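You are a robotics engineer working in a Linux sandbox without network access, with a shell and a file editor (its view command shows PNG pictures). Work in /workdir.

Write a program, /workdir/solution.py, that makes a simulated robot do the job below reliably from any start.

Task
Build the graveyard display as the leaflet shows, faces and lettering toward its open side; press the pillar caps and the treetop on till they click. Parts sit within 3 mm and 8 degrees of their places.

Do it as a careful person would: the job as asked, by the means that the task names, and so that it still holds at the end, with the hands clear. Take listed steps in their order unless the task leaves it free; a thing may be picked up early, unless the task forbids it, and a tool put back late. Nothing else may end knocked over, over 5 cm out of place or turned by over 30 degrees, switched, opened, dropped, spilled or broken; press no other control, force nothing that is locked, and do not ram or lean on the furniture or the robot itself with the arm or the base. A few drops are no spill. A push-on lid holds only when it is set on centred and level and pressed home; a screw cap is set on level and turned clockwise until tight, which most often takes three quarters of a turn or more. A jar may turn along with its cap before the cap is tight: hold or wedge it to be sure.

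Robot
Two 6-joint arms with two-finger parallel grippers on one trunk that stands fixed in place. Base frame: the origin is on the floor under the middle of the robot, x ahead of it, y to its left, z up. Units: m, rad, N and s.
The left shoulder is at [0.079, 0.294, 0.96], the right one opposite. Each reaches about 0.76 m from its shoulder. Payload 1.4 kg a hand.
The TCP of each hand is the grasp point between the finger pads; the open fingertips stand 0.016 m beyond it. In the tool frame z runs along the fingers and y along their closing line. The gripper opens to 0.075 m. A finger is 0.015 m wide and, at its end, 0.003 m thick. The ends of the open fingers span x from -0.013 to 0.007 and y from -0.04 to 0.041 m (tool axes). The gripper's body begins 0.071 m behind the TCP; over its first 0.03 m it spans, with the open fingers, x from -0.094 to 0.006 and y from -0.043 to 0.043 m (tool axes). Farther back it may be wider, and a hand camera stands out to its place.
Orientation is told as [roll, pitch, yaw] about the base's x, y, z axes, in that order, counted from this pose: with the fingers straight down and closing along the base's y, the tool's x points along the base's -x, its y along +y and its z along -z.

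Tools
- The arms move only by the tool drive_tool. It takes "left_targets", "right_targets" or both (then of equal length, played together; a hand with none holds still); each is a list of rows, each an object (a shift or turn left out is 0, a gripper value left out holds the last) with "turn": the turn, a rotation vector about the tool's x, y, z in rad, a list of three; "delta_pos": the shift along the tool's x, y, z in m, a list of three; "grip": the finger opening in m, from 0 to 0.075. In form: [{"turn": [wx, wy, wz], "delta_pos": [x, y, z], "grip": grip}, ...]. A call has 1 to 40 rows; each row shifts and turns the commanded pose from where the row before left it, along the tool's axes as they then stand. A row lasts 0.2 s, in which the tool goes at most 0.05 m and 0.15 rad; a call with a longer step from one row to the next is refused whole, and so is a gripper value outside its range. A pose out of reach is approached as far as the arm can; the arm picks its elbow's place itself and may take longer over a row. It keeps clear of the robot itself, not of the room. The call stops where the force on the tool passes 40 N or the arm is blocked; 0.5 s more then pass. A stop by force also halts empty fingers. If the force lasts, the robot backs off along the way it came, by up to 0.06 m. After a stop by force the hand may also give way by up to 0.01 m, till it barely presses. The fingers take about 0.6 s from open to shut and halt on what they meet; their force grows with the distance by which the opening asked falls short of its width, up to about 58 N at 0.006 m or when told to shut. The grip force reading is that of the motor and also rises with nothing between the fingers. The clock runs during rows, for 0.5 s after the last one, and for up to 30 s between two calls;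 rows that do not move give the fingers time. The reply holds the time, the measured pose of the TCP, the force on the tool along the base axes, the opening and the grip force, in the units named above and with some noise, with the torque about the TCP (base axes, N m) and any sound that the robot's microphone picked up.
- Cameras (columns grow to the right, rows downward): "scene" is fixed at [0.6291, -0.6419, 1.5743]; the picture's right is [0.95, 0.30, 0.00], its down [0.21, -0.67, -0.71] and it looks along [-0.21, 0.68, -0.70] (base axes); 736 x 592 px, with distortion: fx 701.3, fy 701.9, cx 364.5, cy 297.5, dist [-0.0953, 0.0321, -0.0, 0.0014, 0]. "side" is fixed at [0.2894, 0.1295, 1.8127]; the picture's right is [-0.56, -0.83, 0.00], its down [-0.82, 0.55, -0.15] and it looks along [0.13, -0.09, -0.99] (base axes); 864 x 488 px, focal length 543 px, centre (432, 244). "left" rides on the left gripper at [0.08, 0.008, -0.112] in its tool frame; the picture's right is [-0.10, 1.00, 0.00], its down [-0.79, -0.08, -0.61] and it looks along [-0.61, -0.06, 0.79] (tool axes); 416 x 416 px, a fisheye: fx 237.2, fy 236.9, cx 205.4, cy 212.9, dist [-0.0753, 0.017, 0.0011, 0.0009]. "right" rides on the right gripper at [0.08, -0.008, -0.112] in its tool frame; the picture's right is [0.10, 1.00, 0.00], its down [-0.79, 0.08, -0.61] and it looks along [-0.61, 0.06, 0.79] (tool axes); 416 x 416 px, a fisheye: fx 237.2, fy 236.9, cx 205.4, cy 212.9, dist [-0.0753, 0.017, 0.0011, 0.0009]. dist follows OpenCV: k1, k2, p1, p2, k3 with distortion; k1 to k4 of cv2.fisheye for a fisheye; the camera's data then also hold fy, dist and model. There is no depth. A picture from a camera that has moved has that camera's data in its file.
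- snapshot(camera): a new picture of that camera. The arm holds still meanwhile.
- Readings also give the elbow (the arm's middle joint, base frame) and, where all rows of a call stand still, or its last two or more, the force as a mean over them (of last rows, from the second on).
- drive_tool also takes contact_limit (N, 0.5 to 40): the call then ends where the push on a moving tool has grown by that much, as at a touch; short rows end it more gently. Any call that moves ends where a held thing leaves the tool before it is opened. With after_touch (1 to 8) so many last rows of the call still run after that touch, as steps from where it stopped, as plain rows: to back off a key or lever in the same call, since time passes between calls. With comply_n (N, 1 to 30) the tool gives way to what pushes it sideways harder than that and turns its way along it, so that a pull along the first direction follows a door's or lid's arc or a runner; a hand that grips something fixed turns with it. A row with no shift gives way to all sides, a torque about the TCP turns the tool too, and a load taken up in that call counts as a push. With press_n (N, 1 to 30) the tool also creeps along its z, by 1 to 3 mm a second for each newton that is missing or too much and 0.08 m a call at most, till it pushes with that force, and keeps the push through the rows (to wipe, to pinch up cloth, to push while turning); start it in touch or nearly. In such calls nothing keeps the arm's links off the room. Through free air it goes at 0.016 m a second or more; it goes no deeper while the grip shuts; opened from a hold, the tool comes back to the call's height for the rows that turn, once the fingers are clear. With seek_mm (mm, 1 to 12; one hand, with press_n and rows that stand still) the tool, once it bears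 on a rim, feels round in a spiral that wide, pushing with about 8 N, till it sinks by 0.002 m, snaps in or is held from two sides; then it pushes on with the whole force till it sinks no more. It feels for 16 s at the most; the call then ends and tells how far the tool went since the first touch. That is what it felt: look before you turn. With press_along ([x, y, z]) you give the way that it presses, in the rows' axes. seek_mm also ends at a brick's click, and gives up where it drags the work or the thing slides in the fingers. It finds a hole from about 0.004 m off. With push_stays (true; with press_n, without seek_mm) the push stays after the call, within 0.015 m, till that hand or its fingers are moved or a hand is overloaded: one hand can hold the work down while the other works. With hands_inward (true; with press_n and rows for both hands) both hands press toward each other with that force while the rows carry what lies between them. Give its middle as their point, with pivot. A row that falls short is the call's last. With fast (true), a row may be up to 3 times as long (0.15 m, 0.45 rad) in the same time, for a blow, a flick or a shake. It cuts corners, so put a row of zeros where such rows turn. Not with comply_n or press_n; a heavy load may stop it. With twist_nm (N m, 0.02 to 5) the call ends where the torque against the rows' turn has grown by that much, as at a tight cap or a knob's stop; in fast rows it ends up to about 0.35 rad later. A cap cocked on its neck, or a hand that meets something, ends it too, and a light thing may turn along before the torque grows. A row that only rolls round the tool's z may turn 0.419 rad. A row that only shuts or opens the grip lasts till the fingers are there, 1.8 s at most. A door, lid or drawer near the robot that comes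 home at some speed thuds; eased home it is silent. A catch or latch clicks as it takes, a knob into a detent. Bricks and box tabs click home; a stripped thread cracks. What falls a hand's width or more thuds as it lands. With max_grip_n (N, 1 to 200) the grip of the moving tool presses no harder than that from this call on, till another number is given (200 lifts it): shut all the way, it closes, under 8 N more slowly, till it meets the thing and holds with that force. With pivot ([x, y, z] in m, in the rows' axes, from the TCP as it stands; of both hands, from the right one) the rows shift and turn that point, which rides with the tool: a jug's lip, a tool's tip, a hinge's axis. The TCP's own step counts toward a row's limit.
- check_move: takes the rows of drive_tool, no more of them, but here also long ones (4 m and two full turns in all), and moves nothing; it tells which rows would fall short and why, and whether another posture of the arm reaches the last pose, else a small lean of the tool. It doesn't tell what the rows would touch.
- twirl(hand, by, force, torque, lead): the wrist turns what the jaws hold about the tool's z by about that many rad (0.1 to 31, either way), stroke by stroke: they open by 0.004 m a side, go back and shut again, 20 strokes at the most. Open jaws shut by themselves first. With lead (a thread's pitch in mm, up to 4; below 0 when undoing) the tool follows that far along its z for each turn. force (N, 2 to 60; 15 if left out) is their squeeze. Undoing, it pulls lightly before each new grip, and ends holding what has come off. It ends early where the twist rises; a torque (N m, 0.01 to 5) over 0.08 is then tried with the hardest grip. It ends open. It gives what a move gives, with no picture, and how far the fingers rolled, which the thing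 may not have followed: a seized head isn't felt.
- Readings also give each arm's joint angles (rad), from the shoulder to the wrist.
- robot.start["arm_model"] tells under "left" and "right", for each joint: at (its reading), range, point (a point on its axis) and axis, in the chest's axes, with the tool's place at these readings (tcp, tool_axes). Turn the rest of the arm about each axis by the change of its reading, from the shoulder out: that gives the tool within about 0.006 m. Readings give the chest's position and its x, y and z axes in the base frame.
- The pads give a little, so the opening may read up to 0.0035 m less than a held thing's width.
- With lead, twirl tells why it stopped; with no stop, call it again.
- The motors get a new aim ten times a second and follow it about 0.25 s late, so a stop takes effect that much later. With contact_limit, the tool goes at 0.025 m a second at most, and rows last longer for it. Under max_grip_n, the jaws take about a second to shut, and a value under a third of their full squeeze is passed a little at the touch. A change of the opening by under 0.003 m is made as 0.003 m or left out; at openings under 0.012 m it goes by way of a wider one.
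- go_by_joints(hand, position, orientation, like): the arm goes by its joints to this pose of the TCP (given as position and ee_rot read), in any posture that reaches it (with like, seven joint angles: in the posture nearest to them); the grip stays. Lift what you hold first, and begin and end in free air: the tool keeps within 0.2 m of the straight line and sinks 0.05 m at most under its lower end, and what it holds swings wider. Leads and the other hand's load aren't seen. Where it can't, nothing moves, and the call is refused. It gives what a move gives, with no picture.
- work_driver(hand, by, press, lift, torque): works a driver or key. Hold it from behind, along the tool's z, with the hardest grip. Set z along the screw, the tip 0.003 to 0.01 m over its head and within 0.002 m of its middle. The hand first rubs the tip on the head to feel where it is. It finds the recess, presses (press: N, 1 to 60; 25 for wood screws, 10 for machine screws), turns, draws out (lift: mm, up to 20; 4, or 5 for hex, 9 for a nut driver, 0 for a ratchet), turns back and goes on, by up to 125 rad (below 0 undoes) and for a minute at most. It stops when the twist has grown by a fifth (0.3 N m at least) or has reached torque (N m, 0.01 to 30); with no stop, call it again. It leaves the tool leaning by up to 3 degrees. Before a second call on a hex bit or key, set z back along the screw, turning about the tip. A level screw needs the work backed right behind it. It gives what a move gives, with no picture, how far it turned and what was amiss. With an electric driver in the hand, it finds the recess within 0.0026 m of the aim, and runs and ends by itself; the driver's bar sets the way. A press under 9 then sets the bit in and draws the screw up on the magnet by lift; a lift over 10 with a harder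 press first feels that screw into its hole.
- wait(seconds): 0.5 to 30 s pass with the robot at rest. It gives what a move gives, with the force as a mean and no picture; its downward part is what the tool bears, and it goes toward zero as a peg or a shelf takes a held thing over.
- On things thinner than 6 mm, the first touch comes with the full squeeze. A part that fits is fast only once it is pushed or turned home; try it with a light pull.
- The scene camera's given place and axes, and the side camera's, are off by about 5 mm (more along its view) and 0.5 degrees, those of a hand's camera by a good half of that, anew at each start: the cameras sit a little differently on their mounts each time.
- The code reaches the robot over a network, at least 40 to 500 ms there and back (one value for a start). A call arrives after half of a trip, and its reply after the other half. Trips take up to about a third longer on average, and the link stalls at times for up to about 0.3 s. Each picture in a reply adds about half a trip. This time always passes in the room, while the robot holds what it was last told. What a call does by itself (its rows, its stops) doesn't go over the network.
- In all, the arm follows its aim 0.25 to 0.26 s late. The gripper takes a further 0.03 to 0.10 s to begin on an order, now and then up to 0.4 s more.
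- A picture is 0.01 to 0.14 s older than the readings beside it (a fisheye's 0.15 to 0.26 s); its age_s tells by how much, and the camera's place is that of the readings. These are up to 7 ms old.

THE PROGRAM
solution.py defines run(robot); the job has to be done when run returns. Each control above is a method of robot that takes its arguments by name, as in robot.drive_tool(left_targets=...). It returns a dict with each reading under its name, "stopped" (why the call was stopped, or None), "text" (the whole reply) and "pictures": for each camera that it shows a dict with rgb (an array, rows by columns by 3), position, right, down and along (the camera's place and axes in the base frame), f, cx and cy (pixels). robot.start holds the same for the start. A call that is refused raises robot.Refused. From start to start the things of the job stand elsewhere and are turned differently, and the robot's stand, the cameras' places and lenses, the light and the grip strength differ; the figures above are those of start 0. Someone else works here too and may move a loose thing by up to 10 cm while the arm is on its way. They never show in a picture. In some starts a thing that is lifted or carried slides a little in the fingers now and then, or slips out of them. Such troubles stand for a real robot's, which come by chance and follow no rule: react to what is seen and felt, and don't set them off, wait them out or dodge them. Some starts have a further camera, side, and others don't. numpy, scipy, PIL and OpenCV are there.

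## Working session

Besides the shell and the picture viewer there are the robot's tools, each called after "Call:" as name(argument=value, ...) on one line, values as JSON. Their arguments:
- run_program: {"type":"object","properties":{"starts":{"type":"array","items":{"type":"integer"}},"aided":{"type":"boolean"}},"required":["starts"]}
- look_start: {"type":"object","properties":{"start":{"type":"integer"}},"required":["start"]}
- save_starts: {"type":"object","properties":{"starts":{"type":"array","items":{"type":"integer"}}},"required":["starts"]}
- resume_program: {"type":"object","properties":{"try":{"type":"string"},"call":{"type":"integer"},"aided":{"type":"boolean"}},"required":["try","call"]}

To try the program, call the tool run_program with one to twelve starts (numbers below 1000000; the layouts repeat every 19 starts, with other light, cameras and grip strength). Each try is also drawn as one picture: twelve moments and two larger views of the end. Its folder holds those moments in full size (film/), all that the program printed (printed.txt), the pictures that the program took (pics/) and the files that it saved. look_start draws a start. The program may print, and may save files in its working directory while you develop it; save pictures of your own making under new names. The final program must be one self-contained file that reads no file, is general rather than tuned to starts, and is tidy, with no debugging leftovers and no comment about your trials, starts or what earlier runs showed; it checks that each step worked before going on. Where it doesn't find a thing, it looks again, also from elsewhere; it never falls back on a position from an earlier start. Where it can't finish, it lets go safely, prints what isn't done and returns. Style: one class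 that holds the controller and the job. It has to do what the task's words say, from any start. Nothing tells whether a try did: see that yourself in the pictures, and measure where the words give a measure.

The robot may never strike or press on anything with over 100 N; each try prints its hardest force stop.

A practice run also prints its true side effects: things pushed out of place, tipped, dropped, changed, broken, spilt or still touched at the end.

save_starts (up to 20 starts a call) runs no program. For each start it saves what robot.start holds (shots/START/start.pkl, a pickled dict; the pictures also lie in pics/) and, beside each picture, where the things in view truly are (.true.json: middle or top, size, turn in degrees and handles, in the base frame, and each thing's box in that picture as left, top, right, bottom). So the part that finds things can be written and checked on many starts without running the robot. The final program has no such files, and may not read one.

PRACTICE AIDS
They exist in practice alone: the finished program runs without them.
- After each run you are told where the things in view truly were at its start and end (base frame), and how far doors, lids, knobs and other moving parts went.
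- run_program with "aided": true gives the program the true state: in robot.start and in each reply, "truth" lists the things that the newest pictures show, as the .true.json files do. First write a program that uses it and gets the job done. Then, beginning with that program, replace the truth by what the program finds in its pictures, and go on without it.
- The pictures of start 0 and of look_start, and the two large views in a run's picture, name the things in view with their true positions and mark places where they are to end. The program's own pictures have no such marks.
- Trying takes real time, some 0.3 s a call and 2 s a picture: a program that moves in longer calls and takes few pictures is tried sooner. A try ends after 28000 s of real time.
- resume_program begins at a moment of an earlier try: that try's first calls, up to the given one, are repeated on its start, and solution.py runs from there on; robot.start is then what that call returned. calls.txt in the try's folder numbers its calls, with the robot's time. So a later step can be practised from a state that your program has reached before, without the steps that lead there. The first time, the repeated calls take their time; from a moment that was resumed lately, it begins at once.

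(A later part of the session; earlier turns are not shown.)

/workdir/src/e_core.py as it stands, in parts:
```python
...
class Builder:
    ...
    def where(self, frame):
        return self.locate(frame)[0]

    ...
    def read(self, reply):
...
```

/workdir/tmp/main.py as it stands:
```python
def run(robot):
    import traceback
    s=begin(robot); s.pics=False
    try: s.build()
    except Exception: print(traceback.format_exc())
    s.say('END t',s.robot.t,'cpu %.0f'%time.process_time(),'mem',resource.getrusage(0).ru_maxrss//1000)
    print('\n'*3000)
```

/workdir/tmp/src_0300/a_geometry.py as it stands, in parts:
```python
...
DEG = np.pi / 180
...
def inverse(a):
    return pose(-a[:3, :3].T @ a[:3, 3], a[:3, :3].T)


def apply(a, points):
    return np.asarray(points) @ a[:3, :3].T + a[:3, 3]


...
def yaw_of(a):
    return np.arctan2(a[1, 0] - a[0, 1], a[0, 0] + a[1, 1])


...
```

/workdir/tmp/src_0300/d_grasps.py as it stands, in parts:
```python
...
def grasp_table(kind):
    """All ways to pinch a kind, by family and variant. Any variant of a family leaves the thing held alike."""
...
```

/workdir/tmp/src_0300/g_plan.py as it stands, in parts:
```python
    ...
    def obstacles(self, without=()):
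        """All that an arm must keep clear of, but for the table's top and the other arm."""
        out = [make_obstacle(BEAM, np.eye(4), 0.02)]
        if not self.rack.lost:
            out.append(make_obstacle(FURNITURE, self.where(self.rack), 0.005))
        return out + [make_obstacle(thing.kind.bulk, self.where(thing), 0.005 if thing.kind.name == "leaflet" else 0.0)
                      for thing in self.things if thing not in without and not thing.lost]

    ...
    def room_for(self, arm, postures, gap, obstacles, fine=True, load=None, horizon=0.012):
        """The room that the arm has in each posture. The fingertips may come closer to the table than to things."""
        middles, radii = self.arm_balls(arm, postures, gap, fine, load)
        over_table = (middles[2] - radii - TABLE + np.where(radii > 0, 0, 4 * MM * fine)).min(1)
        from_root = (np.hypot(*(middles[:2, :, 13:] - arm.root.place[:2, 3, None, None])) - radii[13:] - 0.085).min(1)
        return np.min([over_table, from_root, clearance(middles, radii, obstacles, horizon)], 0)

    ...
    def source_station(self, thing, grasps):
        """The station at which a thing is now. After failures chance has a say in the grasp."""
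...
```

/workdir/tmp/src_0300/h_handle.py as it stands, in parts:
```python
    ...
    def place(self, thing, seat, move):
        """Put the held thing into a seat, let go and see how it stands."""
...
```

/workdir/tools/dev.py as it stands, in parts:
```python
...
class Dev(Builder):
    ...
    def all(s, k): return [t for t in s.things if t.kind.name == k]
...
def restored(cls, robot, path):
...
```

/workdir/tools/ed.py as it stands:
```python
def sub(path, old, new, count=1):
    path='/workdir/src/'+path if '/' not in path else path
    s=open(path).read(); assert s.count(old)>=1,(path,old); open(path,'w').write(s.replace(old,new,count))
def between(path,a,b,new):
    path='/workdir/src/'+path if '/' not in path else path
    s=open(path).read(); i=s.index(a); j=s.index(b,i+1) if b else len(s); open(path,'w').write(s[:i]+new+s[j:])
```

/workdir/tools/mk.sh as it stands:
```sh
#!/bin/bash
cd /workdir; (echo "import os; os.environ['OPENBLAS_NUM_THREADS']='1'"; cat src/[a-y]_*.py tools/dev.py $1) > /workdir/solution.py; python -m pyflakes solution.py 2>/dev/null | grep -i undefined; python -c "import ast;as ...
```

Call:
run_program(starts=[0,1,7,9,15], aided=true)

```text
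start 0: the program ran to its end; ended at 151 s after 43 calls; force stops 0; side effects: none; picture: runs/033_start0/film.png
truly, at the start (base frame, m): display plinth middle [0.567, 0.063, 0.753], turned -90.0 degrees; stone pillar middle [0.355, 0.227, 0.772], turned 8.0 degrees; stone pillar middle [0.445, 0.305, 0.772], turned 159.0 degrees; stone pillar middle [0.509, 0.186, 0.772], turned 110.0 degrees; stone pillar middle [0.401, 0.273, 0.772], turned 6.0 degrees; fence panel middle [0.635, 0.255, 0.766], turned -90.0 degrees; fence panel middle [0.597, 0.255, 0.766], turned -90.0 degrees; fence panel middle [0.559, 0.255, 0.766], turned -90.0 degrees; headstone middle [0.524, -0.148, 0.767], turned -7.0 degrees; stone cross middle [0.6, -0.141, 0.773], turned -90.0 degrees; tree trunk middle [0.6, -0.195, 0.78], turned -90.0 degrees; moss mound middle [0.517, -0.09, 0.753], turned -38.0 degrees; orange model pumpkin middle [0.456, -0.201, 0.755], turned -29.0 degrees; yellow model pumpkin middle [0.404, 0.213, 0.752], turned -120.0 degrees; model ghost middle [0.388, -0.084, 0.76], turned -57.0 degrees; tiny doll middle [0.715, -0.146, 0.762], turned -45.0 degrees
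truly, at the end (base frame, m): display plinth middle [0.612, 0.089, 0.753], turned -90.0 degrees; stone pillar middle [0.355, 0.227, 0.772], turned 8.0 degrees; stone pillar middle [0.445, 0.305, 0.772], turned 159.0 degrees; stone pillar middle [0.509, 0.186, 0.772], turned 110.0 degrees; stone pillar middle [0.401, 0.273, 0.772], turned 6.0 degrees; fence panel middle [0.635, 0.255, 0.766], turned -90.0 degrees; fence panel middle [0.597, 0.255, 0.766], turned -90.0 degrees; fence panel middle [0.559, 0.255, 0.766], turned -90.0 degrees; headstone middle [0.524, -0.148, 0.767], turned -7.0 degrees; stone cross middle [0.6, -0.141, 0.773], turned -90.0 degrees; tree trunk middle [0.6, -0.195, 0.78], turned -90.0 degrees; moss mound middle [0.517, -0.09, 0.753], turned -38.0 degrees; orange model pumpkin middle [0.456, -0.201, 0.755], turned -29.0 degrees; yellow model pumpkin middle [0.404, 0.213, 0.752], turned -120.0 degrees; model ghost middle [0.388, -0.084, 0.76], turned -57.0 degrees; tiny doll middle [0.715, -0.146, 0.762], turned -45.0 degrees

start 1: the program ran to its end; ended at 139 s after 42 calls; force stops 0; side effects: none; picture: runs/033_start1/film.png
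truly, at the start (base frame, m): display plinth middle [0.456, 0.021, 0.753], turned -91.0 degrees; stone pillar middle [0.563, 0.245, 0.772], turned 86.0 degrees; stone pillar middle [0.279, 0.262, 0.772], turned -115.0 degrees; stone pillar middle [0.284, 0.193, 0.772], turned 37.0 degrees; stone pillar middle [0.339, 0.22, 0.772], turned 169.0 degrees; fence panel middle [0.535, 0.205, 0.766], turned -90.0 degrees; fence panel middle [0.497, 0.205, 0.766], turned -90.0 degrees; fence panel middle [0.459, 0.205, 0.766], turned -90.0 degrees; headstone middle [0.567, -0.131, 0.767], turned 146.0 degrees; stone cross middle [0.5, -0.191, 0.773], turned -90.0 degrees; tree trunk middle [0.5, -0.245, 0.78], turned -90.0 degrees; moss mound middle [0.275, -0.075, 0.753], turned -167.0 degrees; orange model pumpkin middle [0.354, -0.195, 0.755], turned -104.0 degrees; yellow model pumpkin middle [0.636, -0.271, 0.752], turned 127.0 degrees; model ghost middle [0.391, -0.1, 0.76], turned 51.0 degrees; tiny doll middle [0.3, -0.212, 0.762], turned 9.0 degrees
truly, at the end (base frame, m): display plinth middle [0.456, 0.021, 0.753], turned -91.0 degrees; stone pillar middle [0.563, 0.245, 0.772], turned 86.0 degrees; stone pillar middle [0.279, 0.262, 0.772], turned -115.0 degrees; stone pillar middle [0.284, 0.193, 0.772], turned 37.0 degrees; stone pillar middle [0.339, 0.22, 0.772], turned 169.0 degrees; fence panel middle [0.535, 0.205, 0.766], turned -90.0 degrees; fence panel middle [0.497, 0.205, 0.766], turned -90.0 degrees; fence panel middle [0.459, 0.205, 0.766], turned -90.0 degrees; headstone middle [0.567, -0.131, 0.767], turned 146.0 degrees; stone cross middle [0.5, -0.191, 0.773], turned -90.0 degrees; tree trunk middle [0.5, -0.245, 0.78], turned -90.0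 degrees; moss mound middle [0.275, -0.075, 0.753], turned -167.0 degrees; orange model pumpkin middle [0.354, -0.195, 0.755], turned -104.0 degrees; yellow model pumpkin middle [0.636, -0.271, 0.752], turned 127.0 degrees; model ghost middle [0.391, -0.1, 0.76], turned 51.0 degrees; tiny doll middle [0.3, -0.212, 0.762], turned 9.0 degrees

start 7: the program ran to its end; ended at 161 s after 44 calls; force stops 0; side effects: none; picture: runs/033_start7/film.png
truly, at the start (base frame, m): display plinth middle [0.609, 0.001, 0.753], turned -40.0 degrees; stone pillar middle [0.35, 0.056, 0.772], turned 129.0 degrees; stone pillar middle [0.537, 0.31, 0.772], turned -75.0 degrees; stone pillar middle [0.496, -0.08, 0.772], turned -39.0 degrees; stone pillar middle [0.377, 0.105, 0.772], turned 14.0 degrees; fence panel middle [0.516, 0.17, 0.766], turned -45.0 degrees; fence panel middle [0.489, 0.143, 0.766], turned -45.0 degrees; fence panel middle [0.462, 0.116, 0.766], turned -45.0 degrees; headstone middle [0.564, 0.166, 0.767], turned 111.0 degrees; stone cross middle [0.771, -0.135, 0.773], turned -45.0 degrees; tree trunk middle [0.81, -0.173, 0.78], turned -45.0 degrees; moss mound middle [0.427, -0.088, 0.753], turned -79.0 degrees; orange model pumpkin middle [0.559, -0.238, 0.755], turned 52.0 degrees; yellow model pumpkin middle [0.621, -0.224, 0.752], turned 99.0 degrees; model ghost middle [0.448, 0.022, 0.76], turned 160.0 degrees; tiny doll middle [0.581, -0.19, 0.762], turned 87.0 degrees
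truly, at the end (base frame, m): display plinth middle [0.609, 0.001, 0.753], turned -40.0 degrees; stone pillar middle [0.35, 0.056, 0.772], turned 129.0 degrees; stone pillar middle [0.537, 0.31, 0.772], turned -75.0 degrees; stone pillar middle [0.496, -0.08, 0.772], turned -39.0 degrees; stone pillar middle [0.377, 0.105, 0.772], turned 14.0 degrees; fence panel middle [0.516, 0.17, 0.766], turned -45.0 degrees; fence panel middle [0.489, 0.143, 0.766], turned -45.0 degrees; fence panel middle [0.462, 0.116, 0.766], turned -45.0 degrees; headstone middle [0.564, 0.166, 0.767], turned 111.0 degrees; stone cross middle [0.771, -0.135, 0.773], turned -45.0 degrees; tree trunk middle [0.81, -0.173, 0.78], turned -45.0 degrees; moss mound middle [0.427, -0.088, 0.753], turned -79.0 degrees; orange model pumpkin middle [0.559, -0.238, 0.755], turned 52.0 degrees; yellow model pumpkin middle [0.621, -0.224, 0.752], turned 99.0 degrees; model ghost middle [0.448, 0.022, 0.76], turned 160.0 degrees; tiny doll middle [0.581, -0.19, 0.762], turned 87.0 degrees

start 9: the program ran to its end; ended at 173 s after 48 calls; force stops 0; side effects: none; picture: runs/033_start9/film.png
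truly, at the start (base frame, m): display plinth middle [0.615, 0.004, 0.753], turned -85.0 degrees; stone pillar middle [0.442, 0.208, 0.772], turned 154.0 degrees; stone pillar middle [0.534, 0.183, 0.772], turned 24.0 degrees; stone pillar middle [0.804, 0.235, 0.772], turned 28.0 degrees; stone pillar middle [0.491, 0.225, 0.772], turned -103.0 degrees; fence panel middle [0.685, 0.205, 0.766], turned -90.0 degrees; fence panel middle [0.647, 0.205, 0.766], turned -90.0 degrees; fence panel middle [0.609, 0.205, 0.766], turned -90.0 degrees; headstone middle [0.492, 0.065, 0.767], turned -175.0 degrees; stone cross middle [0.65, -0.191, 0.773], turned -90.0 degrees; tree trunk middle [0.65, -0.245, 0.78], turned -90.0 degrees; moss mound middle [0.531, -0.196, 0.753], turned -41.0 degrees; orange model pumpkin middle [0.438, -0.261, 0.755], turned -95.0 degrees; yellow model pumpkin middle [0.439, -0.032, 0.752], turned -13.0 degrees; model ghost middle [0.493, -0.012, 0.76], turned 170.0 degrees; tiny doll middle [0.569, -0.251, 0.762], turned -30.0 degrees
truly, at the end (base frame, m): display plinth middle [0.615, 0.004, 0.753], turned -85.0 degrees; stone pillar middle [0.442, 0.208, 0.772], turned 154.0 degrees; stone pillar middle [0.534, 0.183, 0.772], turned 24.0 degrees; stone pillar middle [0.804, 0.235, 0.772], turned 28.0 degrees; stone pillar middle [0.491, 0.225, 0.772], turned -103.0 degrees; fence panel middle [0.685, 0.205, 0.766], turned -90.0 degrees; fence panel middle [0.647, 0.205, 0.766], turned -90.0 degrees; fence panel middle [0.609, 0.205, 0.766], turned -90.0 degrees; headstone middle [0.492, 0.065, 0.767], turned -175.0 degrees; stone cross middle [0.65, -0.191, 0.773], turned -90.0 degrees; tree trunk middle [0.65, -0.245, 0.78],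 turned -90.0 degrees; moss mound middle [0.531, -0.196, 0.753], turned -41.0 degrees; orange model pumpkin middle [0.438, -0.261, 0.755], turned -95.0 degrees; yellow model pumpkin middle [0.439, -0.032, 0.752], turned -13.0 degrees; model ghost middle [0.493, -0.012, 0.76], turned 170.0 degrees; tiny doll middle [0.569, -0.251, 0.762], turned -30.0 degrees

start 15: the program ran to its end; ended at 176 s after 49 calls; force stops 0; side effects: none; picture: runs/033_start15/film.png
truly, at the start (base frame, m): display plinth middle [0.605, -0.022, 0.753], turned 82.0 degrees; stone pillar middle [0.531, 0.159, 0.772], turned 28.0 degrees; stone pillar middle [0.485, 0.028, 0.772], turned -173.0 degrees; stone pillar middle [0.484, 0.118, 0.772], turned -16.0 degrees; stone pillar middle [0.458, 0.188, 0.772], turned -152.0 degrees; fence panel middle [0.685, 0.155, 0.766], turned -90.0 degrees; fence panel middle [0.647, 0.155, 0.766], turned -90.0 degrees; fence panel middle [0.609, 0.155, 0.766], turned -90.0 degrees; headstone middle [0.443, -0.177, 0.767], turned 121.0 degrees; stone cross middle [0.65, -0.241, 0.773], turned -90.0 degrees; tree trunk middle [0.65, -0.295, 0.78], turned -90.0 degrees; moss mound middle [0.554, -0.244, 0.753], turned 33.0 degrees; orange model pumpkin middle [0.461, -0.039, 0.755], turned -43.0 degrees; yellow model pumpkin middle [0.694, -0.209, 0.752], turned 82.0 degrees; model ghost middle [0.448, -0.104, 0.76], turned -173.0 degrees; tiny doll middle [0.46, -0.274, 0.762], turned -44.0 degrees
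truly, at the end (base frame, m): display plinth middle [0.605, -0.022, 0.753], turned 82.0 degrees; stone pillar middle [0.531, 0.159, 0.772], turned 28.0 degrees; stone pillar middle [0.485, 0.028, 0.772], turned -173.0 degrees; stone pillar middle [0.484, 0.118, 0.772], turned -16.0 degrees; stone pillar middle [0.458, 0.188, 0.772], turned -152.0 degrees; fence panel middle [0.685, 0.155, 0.766], turned -90.0 degrees; fence panel middle [0.647, 0.155, 0.766], turned -90.0 degrees; fence panel middle [0.609, 0.155, 0.766], turned -90.0 degrees; headstone middle [0.443, -0.177, 0.767], turned 121.0 degrees; stone cross middle [0.65, -0.241, 0.773], turned -90.0 degrees; tree trunk middle [0.65, -0.295, 0.78], turned -90.0 degrees; moss mound middle [0.554, -0.244, 0.753], turned 33.0 degrees; orange model pumpkin middle [0.461, -0.039, 0.755], turned -43.0 degrees; yellow model pumpkin middle [0.694, -0.209, 0.752], turned 82.0 degrees; model ghost middle [0.448, -0.104, 0.76], turned -173.0 degrees; tiny doll middle [0.46, -0.274, 0.762], turned -44.0 degrees
```

```bash
cd /workdir; for s in 0 1 7 9 15; do echo == $s; grep -v '^$' runs/033_start$s/printed.txt | grep -v '   plinth q\|   rack q\|   stand q' | cut -c1-150; done
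```

```text
== 0
4   bench [602.8 262.6 740.0] -89.72 8316.86 33130.39
4 FOUND fence [602.8 262.6 744.0] up [0.0 0.0 1.0] yaw -90 [175.4 545.9 461.1] err[-3.1 -4.0 0.0]
4 FOUND fence [641.0 262.8 744.0] up [0.0 0.0 1.0] yaw -90 [95.3 344.2 277.5] err[-2.9 -3.8 0.0]
4 FOUND trunk [608.0 -187.7 744.0] up [0.0 0.0 1.0] yaw -90 [97.0 124.2 121.0] err[0.3 -1.5 -0.5]
4 FOUND cross [607.7 -133.4 744.0] up [0.0 0.0 1.0] yaw -90 [86.2 174.3 129.4] err[0.0 -1.2 -0.3]
6 FOUND fence [566.7 265.6 744.0] up [0.0 0.0 1.0] yaw -90 [298.5 1416.4 1295.5] err[-1.1 0.9 0.0]
36 FOUND mound [515.4 -91.6 740.0] up [0.0 0.0 1.0] yaw 141 [6934.3 10206.7 7862.1] err[-3.1 0.9 0.2]
36 FOUND headstone [521.6 -151.1 740.0] up [0.0 0.0 1.0] yaw 172 [5728.7 8251.0 7167.6] err[-3.9 -0.6 0.3]
36 FOUND pillar [511.6 185.7 740.0] up [0.0 0.0 1.0] yaw 23 [5170.3 7185.7 6528.2] err[1.1 2.2 0.1]
36 FOUND treetop [396.0 80.0 748.3] up [-0.1 -1.0 0.1] yaw -150 [5655.9 6874.3 6085.5] 
36 FOUND pillar [449.0 305.0 740.0] up [0.0 0.0 1.0] yaw 67 [4901.5 6601.8 6172.1] err[2.5 2.4 0.1]
36 FOUND pillar [404.1 273.1 740.0] up [0.0 0.0 1.0] yaw 0 [4622.7 6020.0 5612.6] err[1.6 2.5 0.1]
36 FOUND cap [475.7 -147.6 740.0] up [0.0 0.0 1.0] yaw 2 [4077.6 4914.0 4633.8] 
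36 FOUND ghost [386.1 -85.4 740.0] up [0.0 0.0 1.0] yaw 86 [3791.2 4662.9 4266.6] err[-3.4 1.1 -0.5]
36 FOUND orange pumpkin [452.6 -203.2 740.0] up [0.0 0.0 1.0] yaw -1 [3435.2 4548.3 3729.0] err[-4.9 0.3 -0.5]
36 FOUND pillar [356.9 228.0 740.0] up [0.0 0.0 1.0] yaw 4 [3053.9 4196.5 3839.1] err[0.4 3.4 0.1]
36 FOUND cap [497.0 336.4 740.0] up [0.0 0.0 1.0] yaw -13 [2212.6 2672.1 2509.9] 
36 FOUND doll [713.9 -149.3 740.0] up [0.0 0.0 1.0] yaw -57 [2138.1 6613.6 3931.1] err[-4.8 -2.2 0.5]
36 FOUND yellow pumpkin [406.2 213.8 740.0] up [0.0 0.0 1.0] yaw 14 [1668.4 2393.8 1843.3] err[0.7 3.2 0.0]
36 FOUND cap [420.0 356.1 740.0] up [0.0 0.0 1.0] yaw -4 [1317.2 1611.8 1491.6] 
36 FOUND cap [605.9 361.9 740.0] up [0.0 0.0 1.0] yaw -10 [1303.1 1736.8 1585.3] 
36 lost [] cpu 18
38   ghost q0.07 s1.5 b0.94 err[-3.4 1.1 -0.5]
38   signs ghost 215 -0.06 -0.48
40   ghost q0.09 s2.1 b0.85 err[-3.0 2.7 -0.5]
40   signs ghost 0 0.37 -0.47
40   ghost q0.08 s0.6 b0.86 err[-2.9 2.4 -0.5]
40 FACED ghost -57.94
40 truth yaw [-57.0]
43   headstone q0.07 s0.4 b0.75 err[-3.9 0.0 0.3]
43   signs headstone 180 0.89 -0.64
43   headstone q0.07 s0.4 b0.75 err[-3.7 0.2 0.3]
43 FACED headstone -8.10
43 truth yaw [-7.0]
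43 DRAG [-171.0 -60.8 0.0] 94.40 3.49 ['mound', 'treetop']
43 END t 150.9 cpu 19 mem 248
== 1
4   bench [519.0 190.8 740.0] -92.22 11317.03 41655.06
4 FOUND fence [480.8 192.3 744.0] up [0.0 0.0 1.0] yaw -92 [85.2 839.3 548.5] err[13.2 -6.1 0.0]
4 FOUND fence [519.0 190.8 744.0] up [0.0 0.0 1.0] yaw -92 [45.2 653.0 408.4] err[13.4 -7.6 0.0]
6 FOUND fence [548.2 198.6 744.0] up [0.0 0.0 1.0] yaw -91 [474.0 737.6 660.2] err[4.0 -0.8 0.0]
8 FOUND cross [506.7 -205.0 744.0] up [0.0 0.0 1.0] yaw -92 [409.3 1159.1 752.3] err[-2.5 -9.4 -0.2]
12 FOUND trunk [508.0 -253.2 744.0] up [0.0 0.0 1.0] yaw -90 [181.2 334.9 285.9] err[0.2 -2.5 -0.5]
36 FOUND headstone [574.1 -140.1 740.0] up [0.0 0.0 1.0] yaw 145 [5128.3 7160.6 6510.1] err[0.0 -2.2 0.3]
36 FOUND ghost [396.1 -108.1 740.0] up [0.0 0.0 1.0] yaw 65 [5050.6 6229.5 5839.0] err[-2.0 -1.3 -0.5]
36 FOUND pillar [346.5 215.9 740.0] up [0.0 0.0 1.0] yaw 74 [4796.4 6157.4 5743.2] err[0.4 2.7 0.1]
36 FOUND treetop [405.2 -247.5 748.3] up [-0.1 -1.0 0.1] yaw -94 [4816.1 6101.7 5291.7] 
36 FOUND mound [279.7 -80.6 740.0] up [0.0 0.0 1.0] yaw 9 [4191.3 5792.5 4819.3] err[-2.4 1.2 0.2]
36 FOUND orange pumpkin [358.6 -203.1 740.0] up [0.0 0.0 1.0] yaw 5 [3884.0 5123.5 4175.0] err[-2.4 -1.3 -0.5]
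36 FOUND doll [303.1 -217.1 740.0] up [0.0 0.0 1.0] yaw 6 [3576.8 8330.3 5124.8] err[-3.7 -0.8 0.5]
36 FOUND cap [345.8 118.1 740.0] up [0.0 0.0 1.0] yaw 9 [3328.9 3906.9 3721.7] 
36 FOUND pillar [292.5 188.7 740.0] up [0.0 0.0 1.0] yaw 40 [3266.4 4877.5 4446.1] err[1.5 2.5 0.1]
36 FOUND cap [341.2 68.2 740.0] up [0.0 0.0 1.0] yaw 12 [3236.4 3959.1 3708.1] 
36 FOUND cap [321.2 18.8 740.0] up [0.0 0.0 1.0] yaw -5 [2986.7 3498.6 3344.7] 
36 FOUND pillar [573.1 238.7 740.0] up [0.0 0.0 1.0] yaw -7 [2957.2 3985.0 3667.3] err[3.0 0.6 0.1]
36 FOUND cap [327.3 -40.0 740.0] up [0.0 0.0 1.0] yaw 1 [2303.5 2763.1 2657.3] 
36 FOUND pillar [288.6 257.9 740.0] up [0.0 0.0 1.0] yaw 58 [1616.7 2527.7 2397.5] err[2.5 2.7 0.1]
36 FOUND yellow pumpkin [641.2 -282.0 740.0] up [0.0 0.0 1.0] yaw 16 [1288.7 1873.3 1432.6] err[-1.9 -4.2 0.0]
36 lost [] cpu 19
38   ghost q0.08 s0.7 b0.91 err[-1.8 -1.4 -0.5]
38   signs ghost 350 0.28 -0.30
40   ghost q0.10 s1.7 b0.91 err[-2.2 0.1 -0.5]
40   signs ghost 355 0.95 -0.28
40   ghost q0.11 s1.2 b0.91 err[-2.0 -0.5 -0.5]
40 FACED ghost 54.22
40 truth yaw [51.0]
42   headstone q0.06 s1.1 b0.57 err[0.7 -2.0 0.3]
42   signs headstone 0 0.14 -1.36
42   headstone q0.06 s0.3 b0.57 err[-1.5 -1.7 0.3]
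42 FACED headstone 146.08
42 truth yaw [146.0]
42 END t 138.9 cpu 21 mem 245
== 7
4   bench [491.2 145.9 740.0] -44.24 7483.53 31585.83
4 FOUND fence [464.5 118.5 744.0] up [0.0 0.0 1.0] yaw -44 [174.0 790.1 597.9] err[-2.6 0.2 0.0]
4 FOUND fence [491.2 145.9 744.0] up [0.0 0.0 1.0] yaw -44 [101.0 761.7 518.3] err[-3.0 0.6 0.0]
4 FOUND fence [517.8 173.3 744.0] up [0.0 0.0 1.0] yaw -44 [48.0 717.2 447.1] err[-3.3 0.9 0.0]
8 FOUND trunk [816.6 -172.0 744.0] up [0.0 0.0 1.0] yaw -44 [75.6 164.3 139.1] err[2.0 -0.1 -0.5]
12 FOUND cross [778.3 -134.1 744.0] up [0.0 0.0 1.0] yaw -44 [72.6 116.0 103.1] err[2.4 -0.2 -0.2]
36 FOUND pillar [498.5 -80.8 740.0] up [0.0 0.0 1.0] yaw 52 [8919.8 11379.7 10510.0] err[-0.5 0.5 0.1]
36 FOUND pillar [351.3 55.6 740.0] up [0.0 0.0 1.0] yaw 38 [7846.5 9950.7 9127.5] err[-1.8 0.9 0.1]
36 FOUND pillar [379.2 105.3 740.0] up [0.0 0.0 1.0] yaw 12 [7387.7 9506.4 8770.3] err[-0.9 1.6 0.1]
36 FOUND mound [429.3 -88.5 740.0] up [0.0 0.0 1.0] yaw 102 [6664.8 8897.8 7278.3] err[-0.8 0.8 0.2]
36 FOUND doll [580.4 -189.6 740.0] up [0.0 0.0 1.0] yaw 135 [5906.9 17375.7 9160.9] err[-1.9 3.4 0.5]
36 FOUND ghost [449.5 20.4 740.0] up [0.0 0.0 1.0] yaw 92 [5372.5 6215.3 5877.3] err[-1.5 -0.3 -0.5]
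36 FOUND orange pumpkin [560.6 -239.6 740.0] up [0.0 0.0 1.0] yaw -6 [5174.9 6587.9 5555.0] err[-1.5 -0.4 -0.5]
36 FOUND cap [532.5 -118.0 740.0] up [0.0 0.0 1.0] yaw -14 [4294.8 5204.9 4844.7] 
36 FOUND cap [389.1 -37.6 740.0] up [0.0 0.0 1.0] yaw 1 [4031.5 4754.4 4445.3] 
36 FOUND treetop [713.1 -219.5 748.3] up [-0.1 -1.0 0.1] yaw -46 [4280.9 5507.5 4739.8] 
36 FOUND cap [412.5 74.2 740.0] up [0.0 0.0 1.0] yaw 3 [3439.7 4183.9 3830.5] 
36 FOUND cap [325.8 11.0 740.0] up [0.0 0.0 1.0] yaw 9 [3155.2 3667.3 3427.1] 
36 FOUND headstone [565.1 166.0 740.0] up [0.0 0.0 1.0] yaw 108 [2895.4 5319.1 4472.1] err[-1.9 1.3 0.3]
36 FOUND yellow pumpkin [623.8 -224.8 740.0] up [0.0 0.0 1.0] yaw -21 [2776.0 3790.0 3016.5] err[-0.3 0.4 0.0]
36 FOUND pillar [540.0 311.5 740.0] up [0.0 0.0 1.0] yaw 20 [2277.8 3666.0 3129.7] err[-0.1 2.8 0.1]
36 lost [] cpu 16
38   ghost q0.07 s0.4 b0.78 err[-1.6 -0.5 -0.5]
38   signs ghost 65 -0.07 -0.25
41   ghost q0.07 s1.4 b0.88 err[-1.3 0.2 -0.5]
41   signs ghost 0 0.34 -0.25
41   ghost q0.07 s0.4 b0.88 err[-1.2 0.2 -0.5]
41 FACED ghost 159.05
41 truth yaw [160.0]
44   headstone q0.05 s1.9 b0.70 err[-1.9 1.1 0.3]
44   signs headstone 0 0.00 -0.62
44   headstone q0.06 s3.2 b0.60 err[0.2 1.6 0.3]
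44 FACED headstone 121.10
44 truth yaw [111.0]
44 DRAG [-116.8 -94.0 0.0] 74.35 10.29 ['mound', 'pillar', 'cap']
44 END t 160.4 cpu 19 mem 246
== 9
4   bench [649.0 183.8 740.0] -93.57 6532.68 26090.02
4 FOUND fence [649.0 183.8 744.0] up [0.0 0.0 1.0] yaw -94 [128.7 456.1 369.7] err[6.7 -1.1 0.0]
4 FOUND fence [687.1 181.5 744.0] up [0.0 0.0 1.0] yaw -94 [42.4 299.0 205.9] err[6.9 -3.5 0.0]
4 FOUND cross [627.3 -211.6 744.0] up [0.0 0.0 1.0] yaw -94 [50.9 139.2 86.3] err[-17.2 1.4 -0.2]
6 FOUND fence [608.2 190.7 744.0] up [0.0 0.0 1.0] yaw -92 [87.7 496.3 435.2] err[5.8 1.3 0.0]
12 FOUND trunk [636.9 -266.1 744.0] up [0.0 0.0 1.0] yaw -92 [224.6 373.1 317.7] err[-5.1 -2.6 -0.5]
36 FOUND mound [531.0 -202.5 740.0] up [0.0 0.0 1.0] yaw 136 [5303.5 7381.8 5909.6] err[-0.8 -0.6 0.2]
36 FOUND pillar [491.4 221.0 740.0] up [0.0 0.0 1.0] yaw 65 [4979.1 6525.1 5892.4] err[-0.5 1.9 0.1]
36 FOUND pillar [534.9 178.0 740.0] up [0.0 0.0 1.0] yaw 33 [4869.8 6604.8 5934.9] err[-0.0 0.8 0.1]
36 FOUND headstone [493.1 60.2 740.0] up [0.0 0.0 1.0] yaw -175 [4508.4 7875.6 6105.1] err[0.2 1.1 0.3]
36 FOUND ghost [493.8 -17.3 740.0] up [0.0 0.0 1.0] yaw 68 [4374.6 5299.5 5029.4] err[-0.1 0.5 -0.5]
36 FOUND treetop [487.3 -123.6 748.3] up [-0.1 -1.0 0.1] yaw 38 [4629.4 5999.2 5103.7] 
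36 FOUND pillar [443.7 205.0 740.0] up [0.0 0.0 1.0] yaw 58 [3990.0 5675.5 5159.6] err[0.8 2.8 0.1]
36 FOUND orange pumpkin [435.3 -267.4 740.0] up [0.0 0.0 1.0] yaw -5 [3372.9 4432.2 3626.1] err[-3.6 -0.6 -0.5]
36 FOUND cap [478.6 154.1 740.0] up [0.0 0.0 1.0] yaw -30 [2717.0 3265.2 3083.1] 
36 FOUND doll [569.0 -255.5 740.0] up [0.0 0.0 1.0] yaw -67 [2536.4 8811.0 4498.7] err[-3.2 0.4 0.5]
36 FOUND cap [413.3 44.8 740.0] up [0.0 0.0 1.0] yaw 22 [2421.9 2877.0 2743.6] 
36 FOUND cap [541.5 220.1 740.0] up [0.0 0.0 1.0] yaw 17 [2399.7 2776.0 2635.3] 
36 FOUND cap [486.8 271.8 740.0] up [0.0 0.0 1.0] yaw 19 [2330.7 2760.2 2572.3] 
36 FOUND yellow pumpkin [439.8 -36.6 740.0] up [0.0 0.0 1.0] yaw -1 [1774.3 2483.8 1943.7] err[-0.1 1.3 0.0]
36 FOUND pillar [805.4 230.5 740.0] up [0.0 0.0 1.0] yaw 30 [1301.3 2517.0 2182.8] err[0.5 1.3 0.1]
36 lost [] cpu 16
38   ghost q0.05 s0.7 b0.89 err[-0.0 0.0 -0.5]
38   signs ghost 100 0.17 -0.04
40   ghost q0.06 s1.3 b0.87 err[-0.2 0.2 -0.5]
40   signs ghost 0 0.22 -0.14
43   ghost q0.03 s1.1 b0.91 err[0.2 0.5 -0.5]
43   signs ghost 0 0.22 -0.14
46   ghost q0.05 s0.7 b0.87 err[0.0 0.5 -0.5]
46   signs ghost 0 0.33 -0.20
46   ghost q0.05 s0.3 b0.86 err[0.1 0.6 -0.5]
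46 FACED ghost 169.95
46 truth yaw [170.0]
48   headstone q0.16 s0.9 b0.60 err[0.3 0.5 0.3]
48   signs headstone 0 1.88 -0.75
48   headstone q0.10 s1.2 b0.61 err[-0.0 0.4 0.3]
48 FACED headstone -175.81
48 truth yaw [-175.0]
48 DRAG [-132.6 2.7 0.0] 124.55 9.07 ['yellow pumpkin', 'headstone', 'ghost', 'cap', 'treetop']
48 END t 171.9 cpu 19 mem 247
== 15
4   bench [634.1 169.7 740.0] -88.06 6007.81 24781.79
4 FOUND fence [634.1 169.7 744.0] up [0.0 0.0 1.0] yaw -88 [139.9 478.1 391.9] err[-11.6 0.1 0.0]
4 FOUND fence [672.3 171.0 744.0] up [0.0 0.0 1.0] yaw -88 [58.3 289.4 214.3] err[-11.5 1.4 0.0]
4 FOUND cross [650.5 -226.0 744.0] up [0.0 0.0 1.0] yaw -88 [46.5 122.5 80.2] err[2.3 1.2 -0.2]
6 FOUND fence [601.6 165.2 744.0] up [0.0 0.0 1.0] yaw -89 [225.5 714.6 634.7] err[-4.0 1.0 0.0]
6 FOUND trunk [652.4 -280.3 744.0] up [0.0 0.0 1.0] yaw -88 [87.5 269.8 197.3] err[5.7 5.4 -0.5]
37 FOUND pillar [478.7 128.9 740.0] up [0.0 0.0 1.0] yaw 76 [7059.2 9337.8 8458.0] err[-2.9 -0.5 0.1]
37 FOUND pillar [480.1 38.4 740.0] up [0.0 0.0 1.0] yaw 3 [6814.6 9291.4 8386.6] err[-2.5 -1.0 0.1]
37 FOUND pillar [450.8 199.5 740.0] up [0.0 0.0 1.0] yaw 25 [5721.8 7979.4 7155.8] err[-4.8 -0.0 0.1]
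37 FOUND pillar [525.5 170.5 740.0] up [0.0 0.0 1.0] yaw 26 [5697.3 7945.7 7130.9] err[-3.2 0.0 0.1]
37 FOUND mound [555.3 -234.3 740.0] up [0.0 0.0 1.0] yaw 33 [5642.4 7971.2 6299.9] err[3.7 -1.8 0.2]
37 FOUND headstone [442.1 -168.2 740.0] up [0.0 0.0 1.0] yaw 120 [5192.5 7097.8 6226.8] err[1.6 -2.6 0.3]
37 FOUND ghost [445.6 -95.0 740.0] up [0.0 0.0 1.0] yaw 85 [4704.7 5732.6 5358.5] err[-0.0 -2.5 -0.5]
37 FOUND cap [524.5 -169.9 740.0] up [0.0 0.0 1.0] yaw -8 [3634.4 4271.8 4117.9] 
37 FOUND orange pumpkin [458.2 -29.6 740.0] up [0.0 0.0 1.0] yaw 5 [3228.3 4265.1 3474.3] err[-0.4 -2.1 -0.5]
37 FOUND cap [509.8 229.6 740.0] up [0.0 0.0 1.0] yaw -10 [2896.3 3471.6 3272.4] 
37 FOUND cap [536.4 115.1 740.0] up [0.0 0.0 1.0] yaw 24 [2652.7 3307.0 3102.2] 
37 FOUND doll [463.3 -263.9 740.0] up [0.0 0.0 1.0] yaw 80 [2096.3 10289.2 4952.9] err[8.1 -1.8 0.5]
37 FOUND cap [454.4 254.1 740.0] up [0.0 0.0 1.0] yaw 16 [1767.8 2111.5 2009.5] 
37 FOUND yellow pumpkin [694.8 -196.2 740.0] up [0.0 0.0 1.0] yaw -37 [1215.4 1781.7 1353.5] err[3.2 1.4 0.0]
37 lost ['treetop'] cpu 17
39   ghost q0.04 s1.4 b0.93 err[-0.1 -2.4 -0.5]
39   signs ghost 0 -0.32 -0.41
42   ghost q0.14 s0.7 b0.88 err[-0.3 -2.5 -0.5]
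42   signs ghost 355 -0.29 -0.56
45   ghost q0.14 s1.2 b0.82 err[-0.0 -2.6 -0.5]
45   signs ghost 110 -0.56 -0.72
47   ghost q0.06 s1.1 b0.94 err[-0.1 -2.9 -0.5]
47   signs ghost 0 -0.56 -0.72
47 truth yaw [-173.0]
49   headstone q0.05 s0.7 b0.82 err[1.4 -2.7 0.3]
49   signs headstone 0 0.26 -0.58
49   headstone q0.05 s0.4 b0.82 err[2.1 -2.7 0.3]
49 FACED headstone 122.89
49 truth yaw [121.0]
49 DRAG [-113.6 26.6 0.0] 53.79 6.73 ['orange pumpkin', 'pillar', 'cap']
49 END t 174.9 cpu 19 mem 246
```

```bash
cd /workdir && tools/mk.sh tmp/main.py && cat > tools/brief.py <<'E'
import sys,re,glob
# usage: brief.py RUNPREFIX [level]
lev=int(sys.argv[2]) if len(sys.argv)>2 else 1
for d in sorted(glob.glob(f'/workdir/runs/{sys.argv[1]}*')):
    n=0; print('==',d.split('/')[-1]); tb=False; late=False; plans=0; plan=None
    for l in open(d+'/printed.txt'):
        l=re.sub(' +',' ',l.rstrip()); w=l.split()
        if l.startswith('Traceback'): tb=True
        if tb and w and 'END' not in l: print(l[:150]); continue
        if len(w)<2: continue
        if w[1]=='try': n+=1
        elif w[1]=='PLAN':
            n=0; late=True; plans+=1; plan=re.sub(r'cpu\d+ ','',l)[:115]
            if lev: print(plan); plan=None
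        elif w[1]=='PLACED':
            if lev and (w[-1] in('True','False')) or 'False' in w: print('  ',n,l[:120])
        elif w[1] in('TROUBLE','!','END','GAP') or w[0] in('Not','The') or (w[1]=='FOUND' and late and lev) or (lev and w[1] in('DRAG','FACED','handle','fork')):
            if w[1]=='!' and 'snap' in l: continue
            if plan and w[1] in('TROUBLE','!'): print(plan); plan=None
            print('  ',l[:150], f'plans {plans}' if w[1]=='END' else '')
E
```

```text
(no output)
```

Call:
run_program(starts=[1,2,0], aided=true)

```text
start 1: the program ran to its end; ended at 119 s after 36 calls; force stops 0; side effects: none; picture: runs/034_start1/film.png
truly, at the start (base frame, m): display plinth middle [0.456, 0.021, 0.753], turned -91.0 degrees; stone pillar middle [0.563, 0.245, 0.772], turned 86.0 degrees; stone pillar middle [0.279, 0.262, 0.772], turned -115.0 degrees; stone pillar middle [0.284, 0.193, 0.772], turned 37.0 degrees; stone pillar middle [0.339, 0.22, 0.772], turned 169.0 degrees; fence panel middle [0.535, 0.205, 0.766], turned -90.0 degrees; fence panel middle [0.497, 0.205, 0.766], turned -90.0 degrees; fence panel middle [0.459, 0.205, 0.766], turned -90.0 degrees; headstone middle [0.567, -0.131, 0.767], turned 146.0 degrees; stone cross middle [0.5, -0.191, 0.773], turned -90.0 degrees; tree trunk middle [0.5, -0.245, 0.78], turned -90.0 degrees; moss mound middle [0.275, -0.075, 0.753], turned -167.0 degrees; orange model pumpkin middle [0.354, -0.195, 0.755], turned -104.0 degrees; yellow model pumpkin middle [0.636, -0.271, 0.752], turned 127.0 degrees; model ghost middle [0.391, -0.1, 0.76], turned 51.0 degrees; tiny doll middle [0.3, -0.212, 0.762], turned 9.0 degrees
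truly, at the end (base frame, m): display plinth middle [0.456, 0.021, 0.753], turned -91.0 degrees; stone pillar middle [0.563, 0.245, 0.772], turned 86.0 degrees; stone pillar middle [0.279, 0.262, 0.772], turned -115.0 degrees; stone pillar middle [0.284, 0.193, 0.772], turned 37.0 degrees; stone pillar middle [0.339, 0.22, 0.772], turned 169.0 degrees; fence panel middle [0.535, 0.205, 0.766], turned -90.0 degrees; fence panel middle [0.497, 0.205, 0.766], turned -90.0 degrees; fence panel middle [0.459, 0.205, 0.766], turned -90.0 degrees; headstone middle [0.567, -0.131, 0.767], turned 146.0 degrees; stone cross middle [0.5, -0.191, 0.773], turned -90.0 degrees; tree trunk middle [0.5, -0.245, 0.78], turned -90.0 degrees; moss mound middle [0.275, -0.075, 0.753], turned -167.0 degrees; orange model pumpkin middle [0.354, -0.195, 0.755], turned -104.0 degrees; yellow model pumpkin middle [0.636, -0.271, 0.752], turned 127.0 degrees; model ghost middle [0.391, -0.1, 0.76], turned 51.0 degrees; tiny doll middle [0.3, -0.212, 0.762], turned 9.0 degrees

start 2: the program ran to its end; ended at 125 s after 38 calls; force stops 0; side effects: none; picture: runs/034_start2/film.png
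truly, at the start (base frame, m): display plinth middle [0.498, 0.115, 0.753], turned -92.0 degrees; stone pillar middle [0.278, 0.394, 0.772], turned 77.0 degrees; stone pillar middle [0.293, 0.256, 0.772], turned 135.0 degrees; stone pillar middle [0.368, 0.201, 0.772], turned -70.0 degrees; stone pillar middle [0.356, 0.293, 0.772], turned 171.0 degrees; fence panel middle [0.535, 0.305, 0.766], turned -90.0 degrees; fence panel middle [0.497, 0.305, 0.766], turned -90.0 degrees; fence panel middle [0.459, 0.305, 0.766], turned -90.0 degrees; headstone middle [0.546, -0.015, 0.745], turned -30.0 degrees; stone cross middle [0.5, -0.091, 0.773], turned -90.0 degrees; tree trunk middle [0.5, -0.145, 0.78], turned -90.0 degrees; moss mound middle [0.307, 0.011, 0.753], turned -82.0 degrees; orange model pumpkin middle [0.304, 0.173, 0.755], turned -43.0 degrees; yellow model pumpkin middle [0.308, 0.062, 0.752], turned -43.0 degrees; model ghost middle [0.361, 0.032, 0.76], turned 139.0 degrees; tiny doll middle [0.287, -0.097, 0.762], turned 135.0 degrees
truly, at the end (base frame, m): display plinth middle [0.498, 0.115, 0.753], turned -92.0 degrees; stone pillar middle [0.278, 0.394, 0.772], turned 77.0 degrees; stone pillar middle [0.293, 0.256, 0.772], turned 135.0 degrees; stone pillar middle [0.368, 0.201, 0.772], turned -70.0 degrees; stone pillar middle [0.356, 0.293, 0.772], turned 171.0 degrees; fence panel middle [0.535, 0.305, 0.766], turned -90.0 degrees; fence panel middle [0.497, 0.305, 0.766], turned -90.0 degrees; fence panel middle [0.459, 0.305, 0.766], turned -90.0 degrees; headstone middle [0.546, -0.015, 0.745], turned -30.0 degrees; stone cross middle [0.5, -0.091, 0.773], turned -90.0 degrees; tree trunk middle [0.5, -0.145, 0.78], turned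 -90.0 degrees; moss mound middle [0.307, 0.011, 0.753], turned -82.0 degrees; orange model pumpkin middle [0.304, 0.173, 0.755], turned -43.0 degrees; yellow model pumpkin middle [0.308, 0.062, 0.752], turned -43.0 degrees; model ghost middle [0.361, 0.032, 0.76], turned 139.0 degrees; tiny doll middle [0.287, -0.097, 0.762], turned 135.0 degrees

start 0: the program ran to its end; ended at 144 s after 38 calls; force stops 0; side effects: none; picture: runs/034_start0/film.png
truly, at the start (base frame, m): display plinth middle [0.567, 0.063, 0.753], turned -90.0 degrees; stone pillar middle [0.355, 0.227, 0.772], turned 8.0 degrees; stone pillar middle [0.445, 0.305, 0.772], turned 159.0 degrees; stone pillar middle [0.509, 0.186, 0.772], turned 110.0 degrees; stone pillar middle [0.401, 0.273, 0.772], turned 6.0 degrees; fence panel middle [0.635, 0.255, 0.766], turned -90.0 degrees; fence panel middle [0.597, 0.255, 0.766], turned -90.0 degrees; fence panel middle [0.559, 0.255, 0.766], turned -90.0 degrees; headstone middle [0.524, -0.148, 0.767], turned -7.0 degrees; stone cross middle [0.6, -0.141, 0.773], turned -90.0 degrees; tree trunk middle [0.6, -0.195, 0.78], turned -90.0 degrees; moss mound middle [0.517, -0.09, 0.753], turned -38.0 degrees; orange model pumpkin middle [0.456, -0.201, 0.755], turned -29.0 degrees; yellow model pumpkin middle [0.404, 0.213, 0.752], turned -120.0 degrees; model ghost middle [0.388, -0.084, 0.76], turned -57.0 degrees; tiny doll middle [0.715, -0.146, 0.762], turned -45.0 degrees
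truly, at the end (base frame, m): display plinth middle [0.567, 0.063, 0.753], turned -90.0 degrees; stone pillar middle [0.355, 0.227, 0.772], turned 8.0 degrees; stone pillar middle [0.445, 0.305, 0.772], turned 159.0 degrees; stone pillar middle [0.509, 0.186, 0.772], turned 110.0 degrees; stone pillar middle [0.401, 0.273, 0.772], turned 6.0 degrees; fence panel middle [0.635, 0.255, 0.766], turned -90.0 degrees; fence panel middle [0.597, 0.255, 0.766], turned -90.0 degrees; fence panel middle [0.559, 0.255, 0.766], turned -90.0 degrees; headstone middle [0.524, -0.148, 0.767], turned -7.0 degrees; stone cross middle [0.6, -0.141, 0.773], turned -90.0 degrees; tree trunk middle [0.6, -0.195, 0.78], turned -90.0 degrees; moss mound middle [0.517, -0.09, 0.753], turned -38.0 degrees; orange model pumpkin middle [0.456, -0.201, 0.755], turned -29.0 degrees; yellow model pumpkin middle [0.404, 0.213, 0.752], turned -120.0 degrees; model ghost middle [0.388, -0.084, 0.76], turned -57.0 degrees; tiny doll middle [0.715, -0.146, 0.762], turned -45.0 degrees
```

```bash
cd /workdir && python tools/brief.py 034
```

```text
== 034_start0
   36 DRAG [-135.4 -34.8 0.0] 62.84 2.51 ['treetop'] 
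36 PLAN t127 aside treetop [396.5 79.5] left cost 1.4 to [446.2 248.6] tilts 6 6 w17 z6 lean False
Traceback (most recent call last):
 File "solution.py", line 2615, in run
 try: s.build()
 ~~~~~~~^^
 File "solution.py", line 2490, in build
 if not self.step():
 ~~~~~~~~~^^
 File "solution.py", line 2475, in step
 self.carry(better[1])
 ~~~~~~~~~~^^^^^^^^^^^
 File "solution.py", line 2266, in carry
 self.take(thing, move)
 ~~~~~~~~~^^^^^^^^^^^^^
 File "solution.py", line 2066, in take
 self.pinch(thing, move)
 ~~~~~~~~~~^^^^^^^^^^^^^
 File "solution.py", line 2055, in pinch
 self.reach(thing, move)
 ~~~~~~~~~~^^^^^^^^^^^^^
 File "solution.py", line 2043, in reach
 self.check_room(arm, tool, move.opening, [thing] + [self.seated.get("trunk")] * (move.opening == 0))
 ~~~~~~~~~~~~~~~~~~~~~~~~~~~^~~~~~~~~~~~~~~~~~~~~
TypeError: can't multiply sequence by non-int of type 'numpy.bool'
   38 END t 143.5 cpu 20 mem 289 plans 1
== 034_start1
   36 TROUBLE no way to move the yellow pumpkin 
   36 TROUBLE no way to move the yellow pumpkin 
   36 TROUBLE no way to move the yellow pumpkin 
   36 TROUBLE no way to move the yellow pumpkin 
   36 TROUBLE no way to move the yellow pumpkin 
   36 TROUBLE no way to move the yellow pumpkin 
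   36 TROUBLE no way to move the yellow pumpkin 
   36 TROUBLE no way to move the yellow pumpkin 
   36 TROUBLE no way to move the yellow pumpkin 
   36 TROUBLE no way to move the yellow pumpkin 
   36 TROUBLE no way to move the yellow pumpkin 
   36 TROUBLE no way to move the yellow pumpkin 
   36 TROUBLE no way to move the yellow pumpkin 
   36 TROUBLE no way to move the yellow pumpkin 
   36 TROUBLE no way to move the yellow pumpkin 
   36 TROUBLE no way to move the yellow pumpkin 
   36 TROUBLE no way to move the yellow pumpkin 
   36 TROUBLE no way to move the yellow pumpkin 
   36 TROUBLE no way to move the yellow pumpkin 
   36 TROUBLE no way to move the yellow pumpkin 
   36 TROUBLE no way to move the yellow pumpkin 
   36 TROUBLE no way to move the yellow pumpkin 
   36 TROUBLE no way to move the yellow pumpkin 
   36 TROUBLE no way to move the yellow pumpkin 
   36 TROUBLE no way to move the yellow pumpkin 
   Not done: yellow pumpkin, orange pumpkin, mound, cross, headstone, doll, ghost, trunk, back left pillar, back right pillar, front left pillar, front r 
   36 END t 119.3 cpu 27 mem 251 plans 0
== 034_start2
36 PLAN t109 yellow pumpkin [307.4 67.6] left cost 1.7 to yellow pumpkin tilts 0 0 w23 z8 lean False
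Traceback (most recent call last):
 File "solution.py", line 2615, in run
 try: s.build()
 ~~~~~~~^^
 File "solution.py", line 2490, in build
 if not self.step():
 ~~~~~~~~~^^
 File "solution.py", line 2481, in step
 self.fill(seat)
 ~~~~~~~~~^^^^^^
 File "solution.py", line 2437, in fill
 self.carry(things, self.seat_pose(seat) @ spins, seat)
 ~~~~~~~~~~^^^^^^^^^^^^^^^^^^^^^^^^^^^^^^^^^^^^^^^^^^^^
 File "solution.py", line 2266, in carry
 self.take(thing, move)
 ~~~~~~~~~^^^^^^^^^^^^^
 File "solution.py", line 2066, in take
 self.pinch(thing, move)
 ~~~~~~~~~~^^^^^^^^^^^^^
 File "solution.py", line 2055, in pinch
 self.reach(thing, move)
 ~~~~~~~~~~^^^^^^^^^^^^^
 File "solution.py", line 2043, in reach
 self.check_room(arm, tool, move.opening, [thing] + [self.seated.get("trunk")] * (move.opening == 0))
 ~~~~~~~~~~~~~~~~~~~~~~~~~~~^~~~~~~~~~~~~~~~~~~~~
TypeError: can't multiply sequence by non-int of type 'numpy.bool'
   38 END t 125.0 cpu 19 mem 249 plans 1
```

```bash
cd /workdir && PYTHONPATH=tools python - <<'E'
from ed import *
sub('h_handle.py','''[thing] + [self.seated.get("trunk")] * (move.opening == 0))''','''[thing, None if move.opening else self.seated.get("trunk")])''')
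E
cat > tools/off.py <<'E'
# offline: exec(open('tools/off.py').read()); s=load('034_start1')
import os,glob,sys
os.environ['OPENBLAS_NUM_THREADS']='1'
exec(compile(''.join(open(f).read() for f in sorted(glob.glob('/workdir/src/[a-y]_*.py'))+['/workdir/tools/dev.py']),'/workdir/tmp/all.py','exec'))
open('/workdir/tmp/all.py','w').write(''.join(open(f).read() for f in sorted(glob.glob('/workdir/src/[a-y]_*.py'))+['/workdir/tools/dev.py']))
class NoRobot:
    start={}
    class Refused(Exception): pass
def load(run,n=None):
    fs=sorted(glob.glob(f'/workdir/runs/{run}/state_*.pkl')); f=fs[-1] if n is None else [x for x in fs if int(x[-8:-4])<=n][-1]
    print(f); return restored(Dev,NoRobot(),f)
E
cat > tmp/t70.py <<'E'
exec(open('/workdir/tools/off.py').read())
s=load('034_start1'); t=s.all('yellow pumpkin')[0]
print(s.where(t)[:3,3], s.where(s.leaflet)[:3,3], yaw_of(s.where(s.leaflet))/DEG, s.where(s.rack)[:3,3], yaw_of(s.where(s.rack))/DEG, apply(inverse(s.where(s.rack)),s.where(t)[:3,3]), apply(inverse(s.where(s.rack)),s.where(s.leaflet)[:3,3]))
g=grasp_table(t.kind); st=s.source_station(t,g); print(np.isfinite(st.costs).sum((1,2)))
arm=s.arms[1]; obs=s.obstacles([t])
idx=np.argwhere(np.isfinite(st.costs[1])); tools=st.place@g.tools[idx[:,0],idx[:,1]]
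P,strain=s.strain(arm,tools)
R=np.array([s.room_for(arm,P,.032,[o]) for o in obs[:6]])
for k in np.argsort(-R.min(0))[:8]: print(np.arccos(-tools[k,2,2])/DEG, strain[k], R[:,k]*1e3)
E
python tmp/t70.py; python - <<'E'
import cv2
im=cv2.imread('/workdir/runs/034_start1/film.png'); print(im.shape)
E
ls runs/034_start1/film | head -20; ls shots/1/pics 2>/dev/null
```

```text
/workdir/runs/034_start1/state_0036.pkl
[ 0.64 -0.28  0.74] [ 0.61 -0.01  0.74] -89.65839569001749 [0.51 0.2  0.74] -90.93003776009262 [0.48 0.14 0.  ] [0.2  0.11 0.  ]
[ 0 28]
40.00000000000001 0.38439587847893125 [3.8  1.67 3.8  3.8  1.38 3.8 ]
40.00000000000001 0.3258322238889822 [3.8  0.03 3.8  3.8  3.8  3.8 ]
40.00000000000001 0.34159941479851935 [ 3.8  -1.07  3.8   3.8   3.8   3.8 ]
29.99999999999999 0.44253643341519194 [ 4.27 -1.26  4.27  4.27  4.27  4.27]
50.0 0.2782221921715486 [ 3.58  3.58  3.58 -4.37  3.58  3.58]
50.0 0.32349326012893226 [ 3.58  3.58  3.58 -4.37  2.91  3.58]
50.0 0.2898438457874932 [ 3.58  3.58  3.58 -4.37  3.58  3.58]
29.99999999999999 0.44543650810712093 [ 4.27 -5.02  4.27  4.27  4.27  4.27]
(1000, 1280, 3)
00_0s.png
01_17s.png
02_23s.png
03_39s.png
04_44s.png
05_57s.png
06_63s.png
07_76s.png
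08_82s.png
09_99s.png
10_106s.png
11_119s.png
000_left.json
000_left.png
000_left.true.json
000_right.json
000_right.png
000_right.true.json
000_scene.json
000_scene.png
000_scene.true.json
000_side.json
000_side.png
000_side.true.json
```

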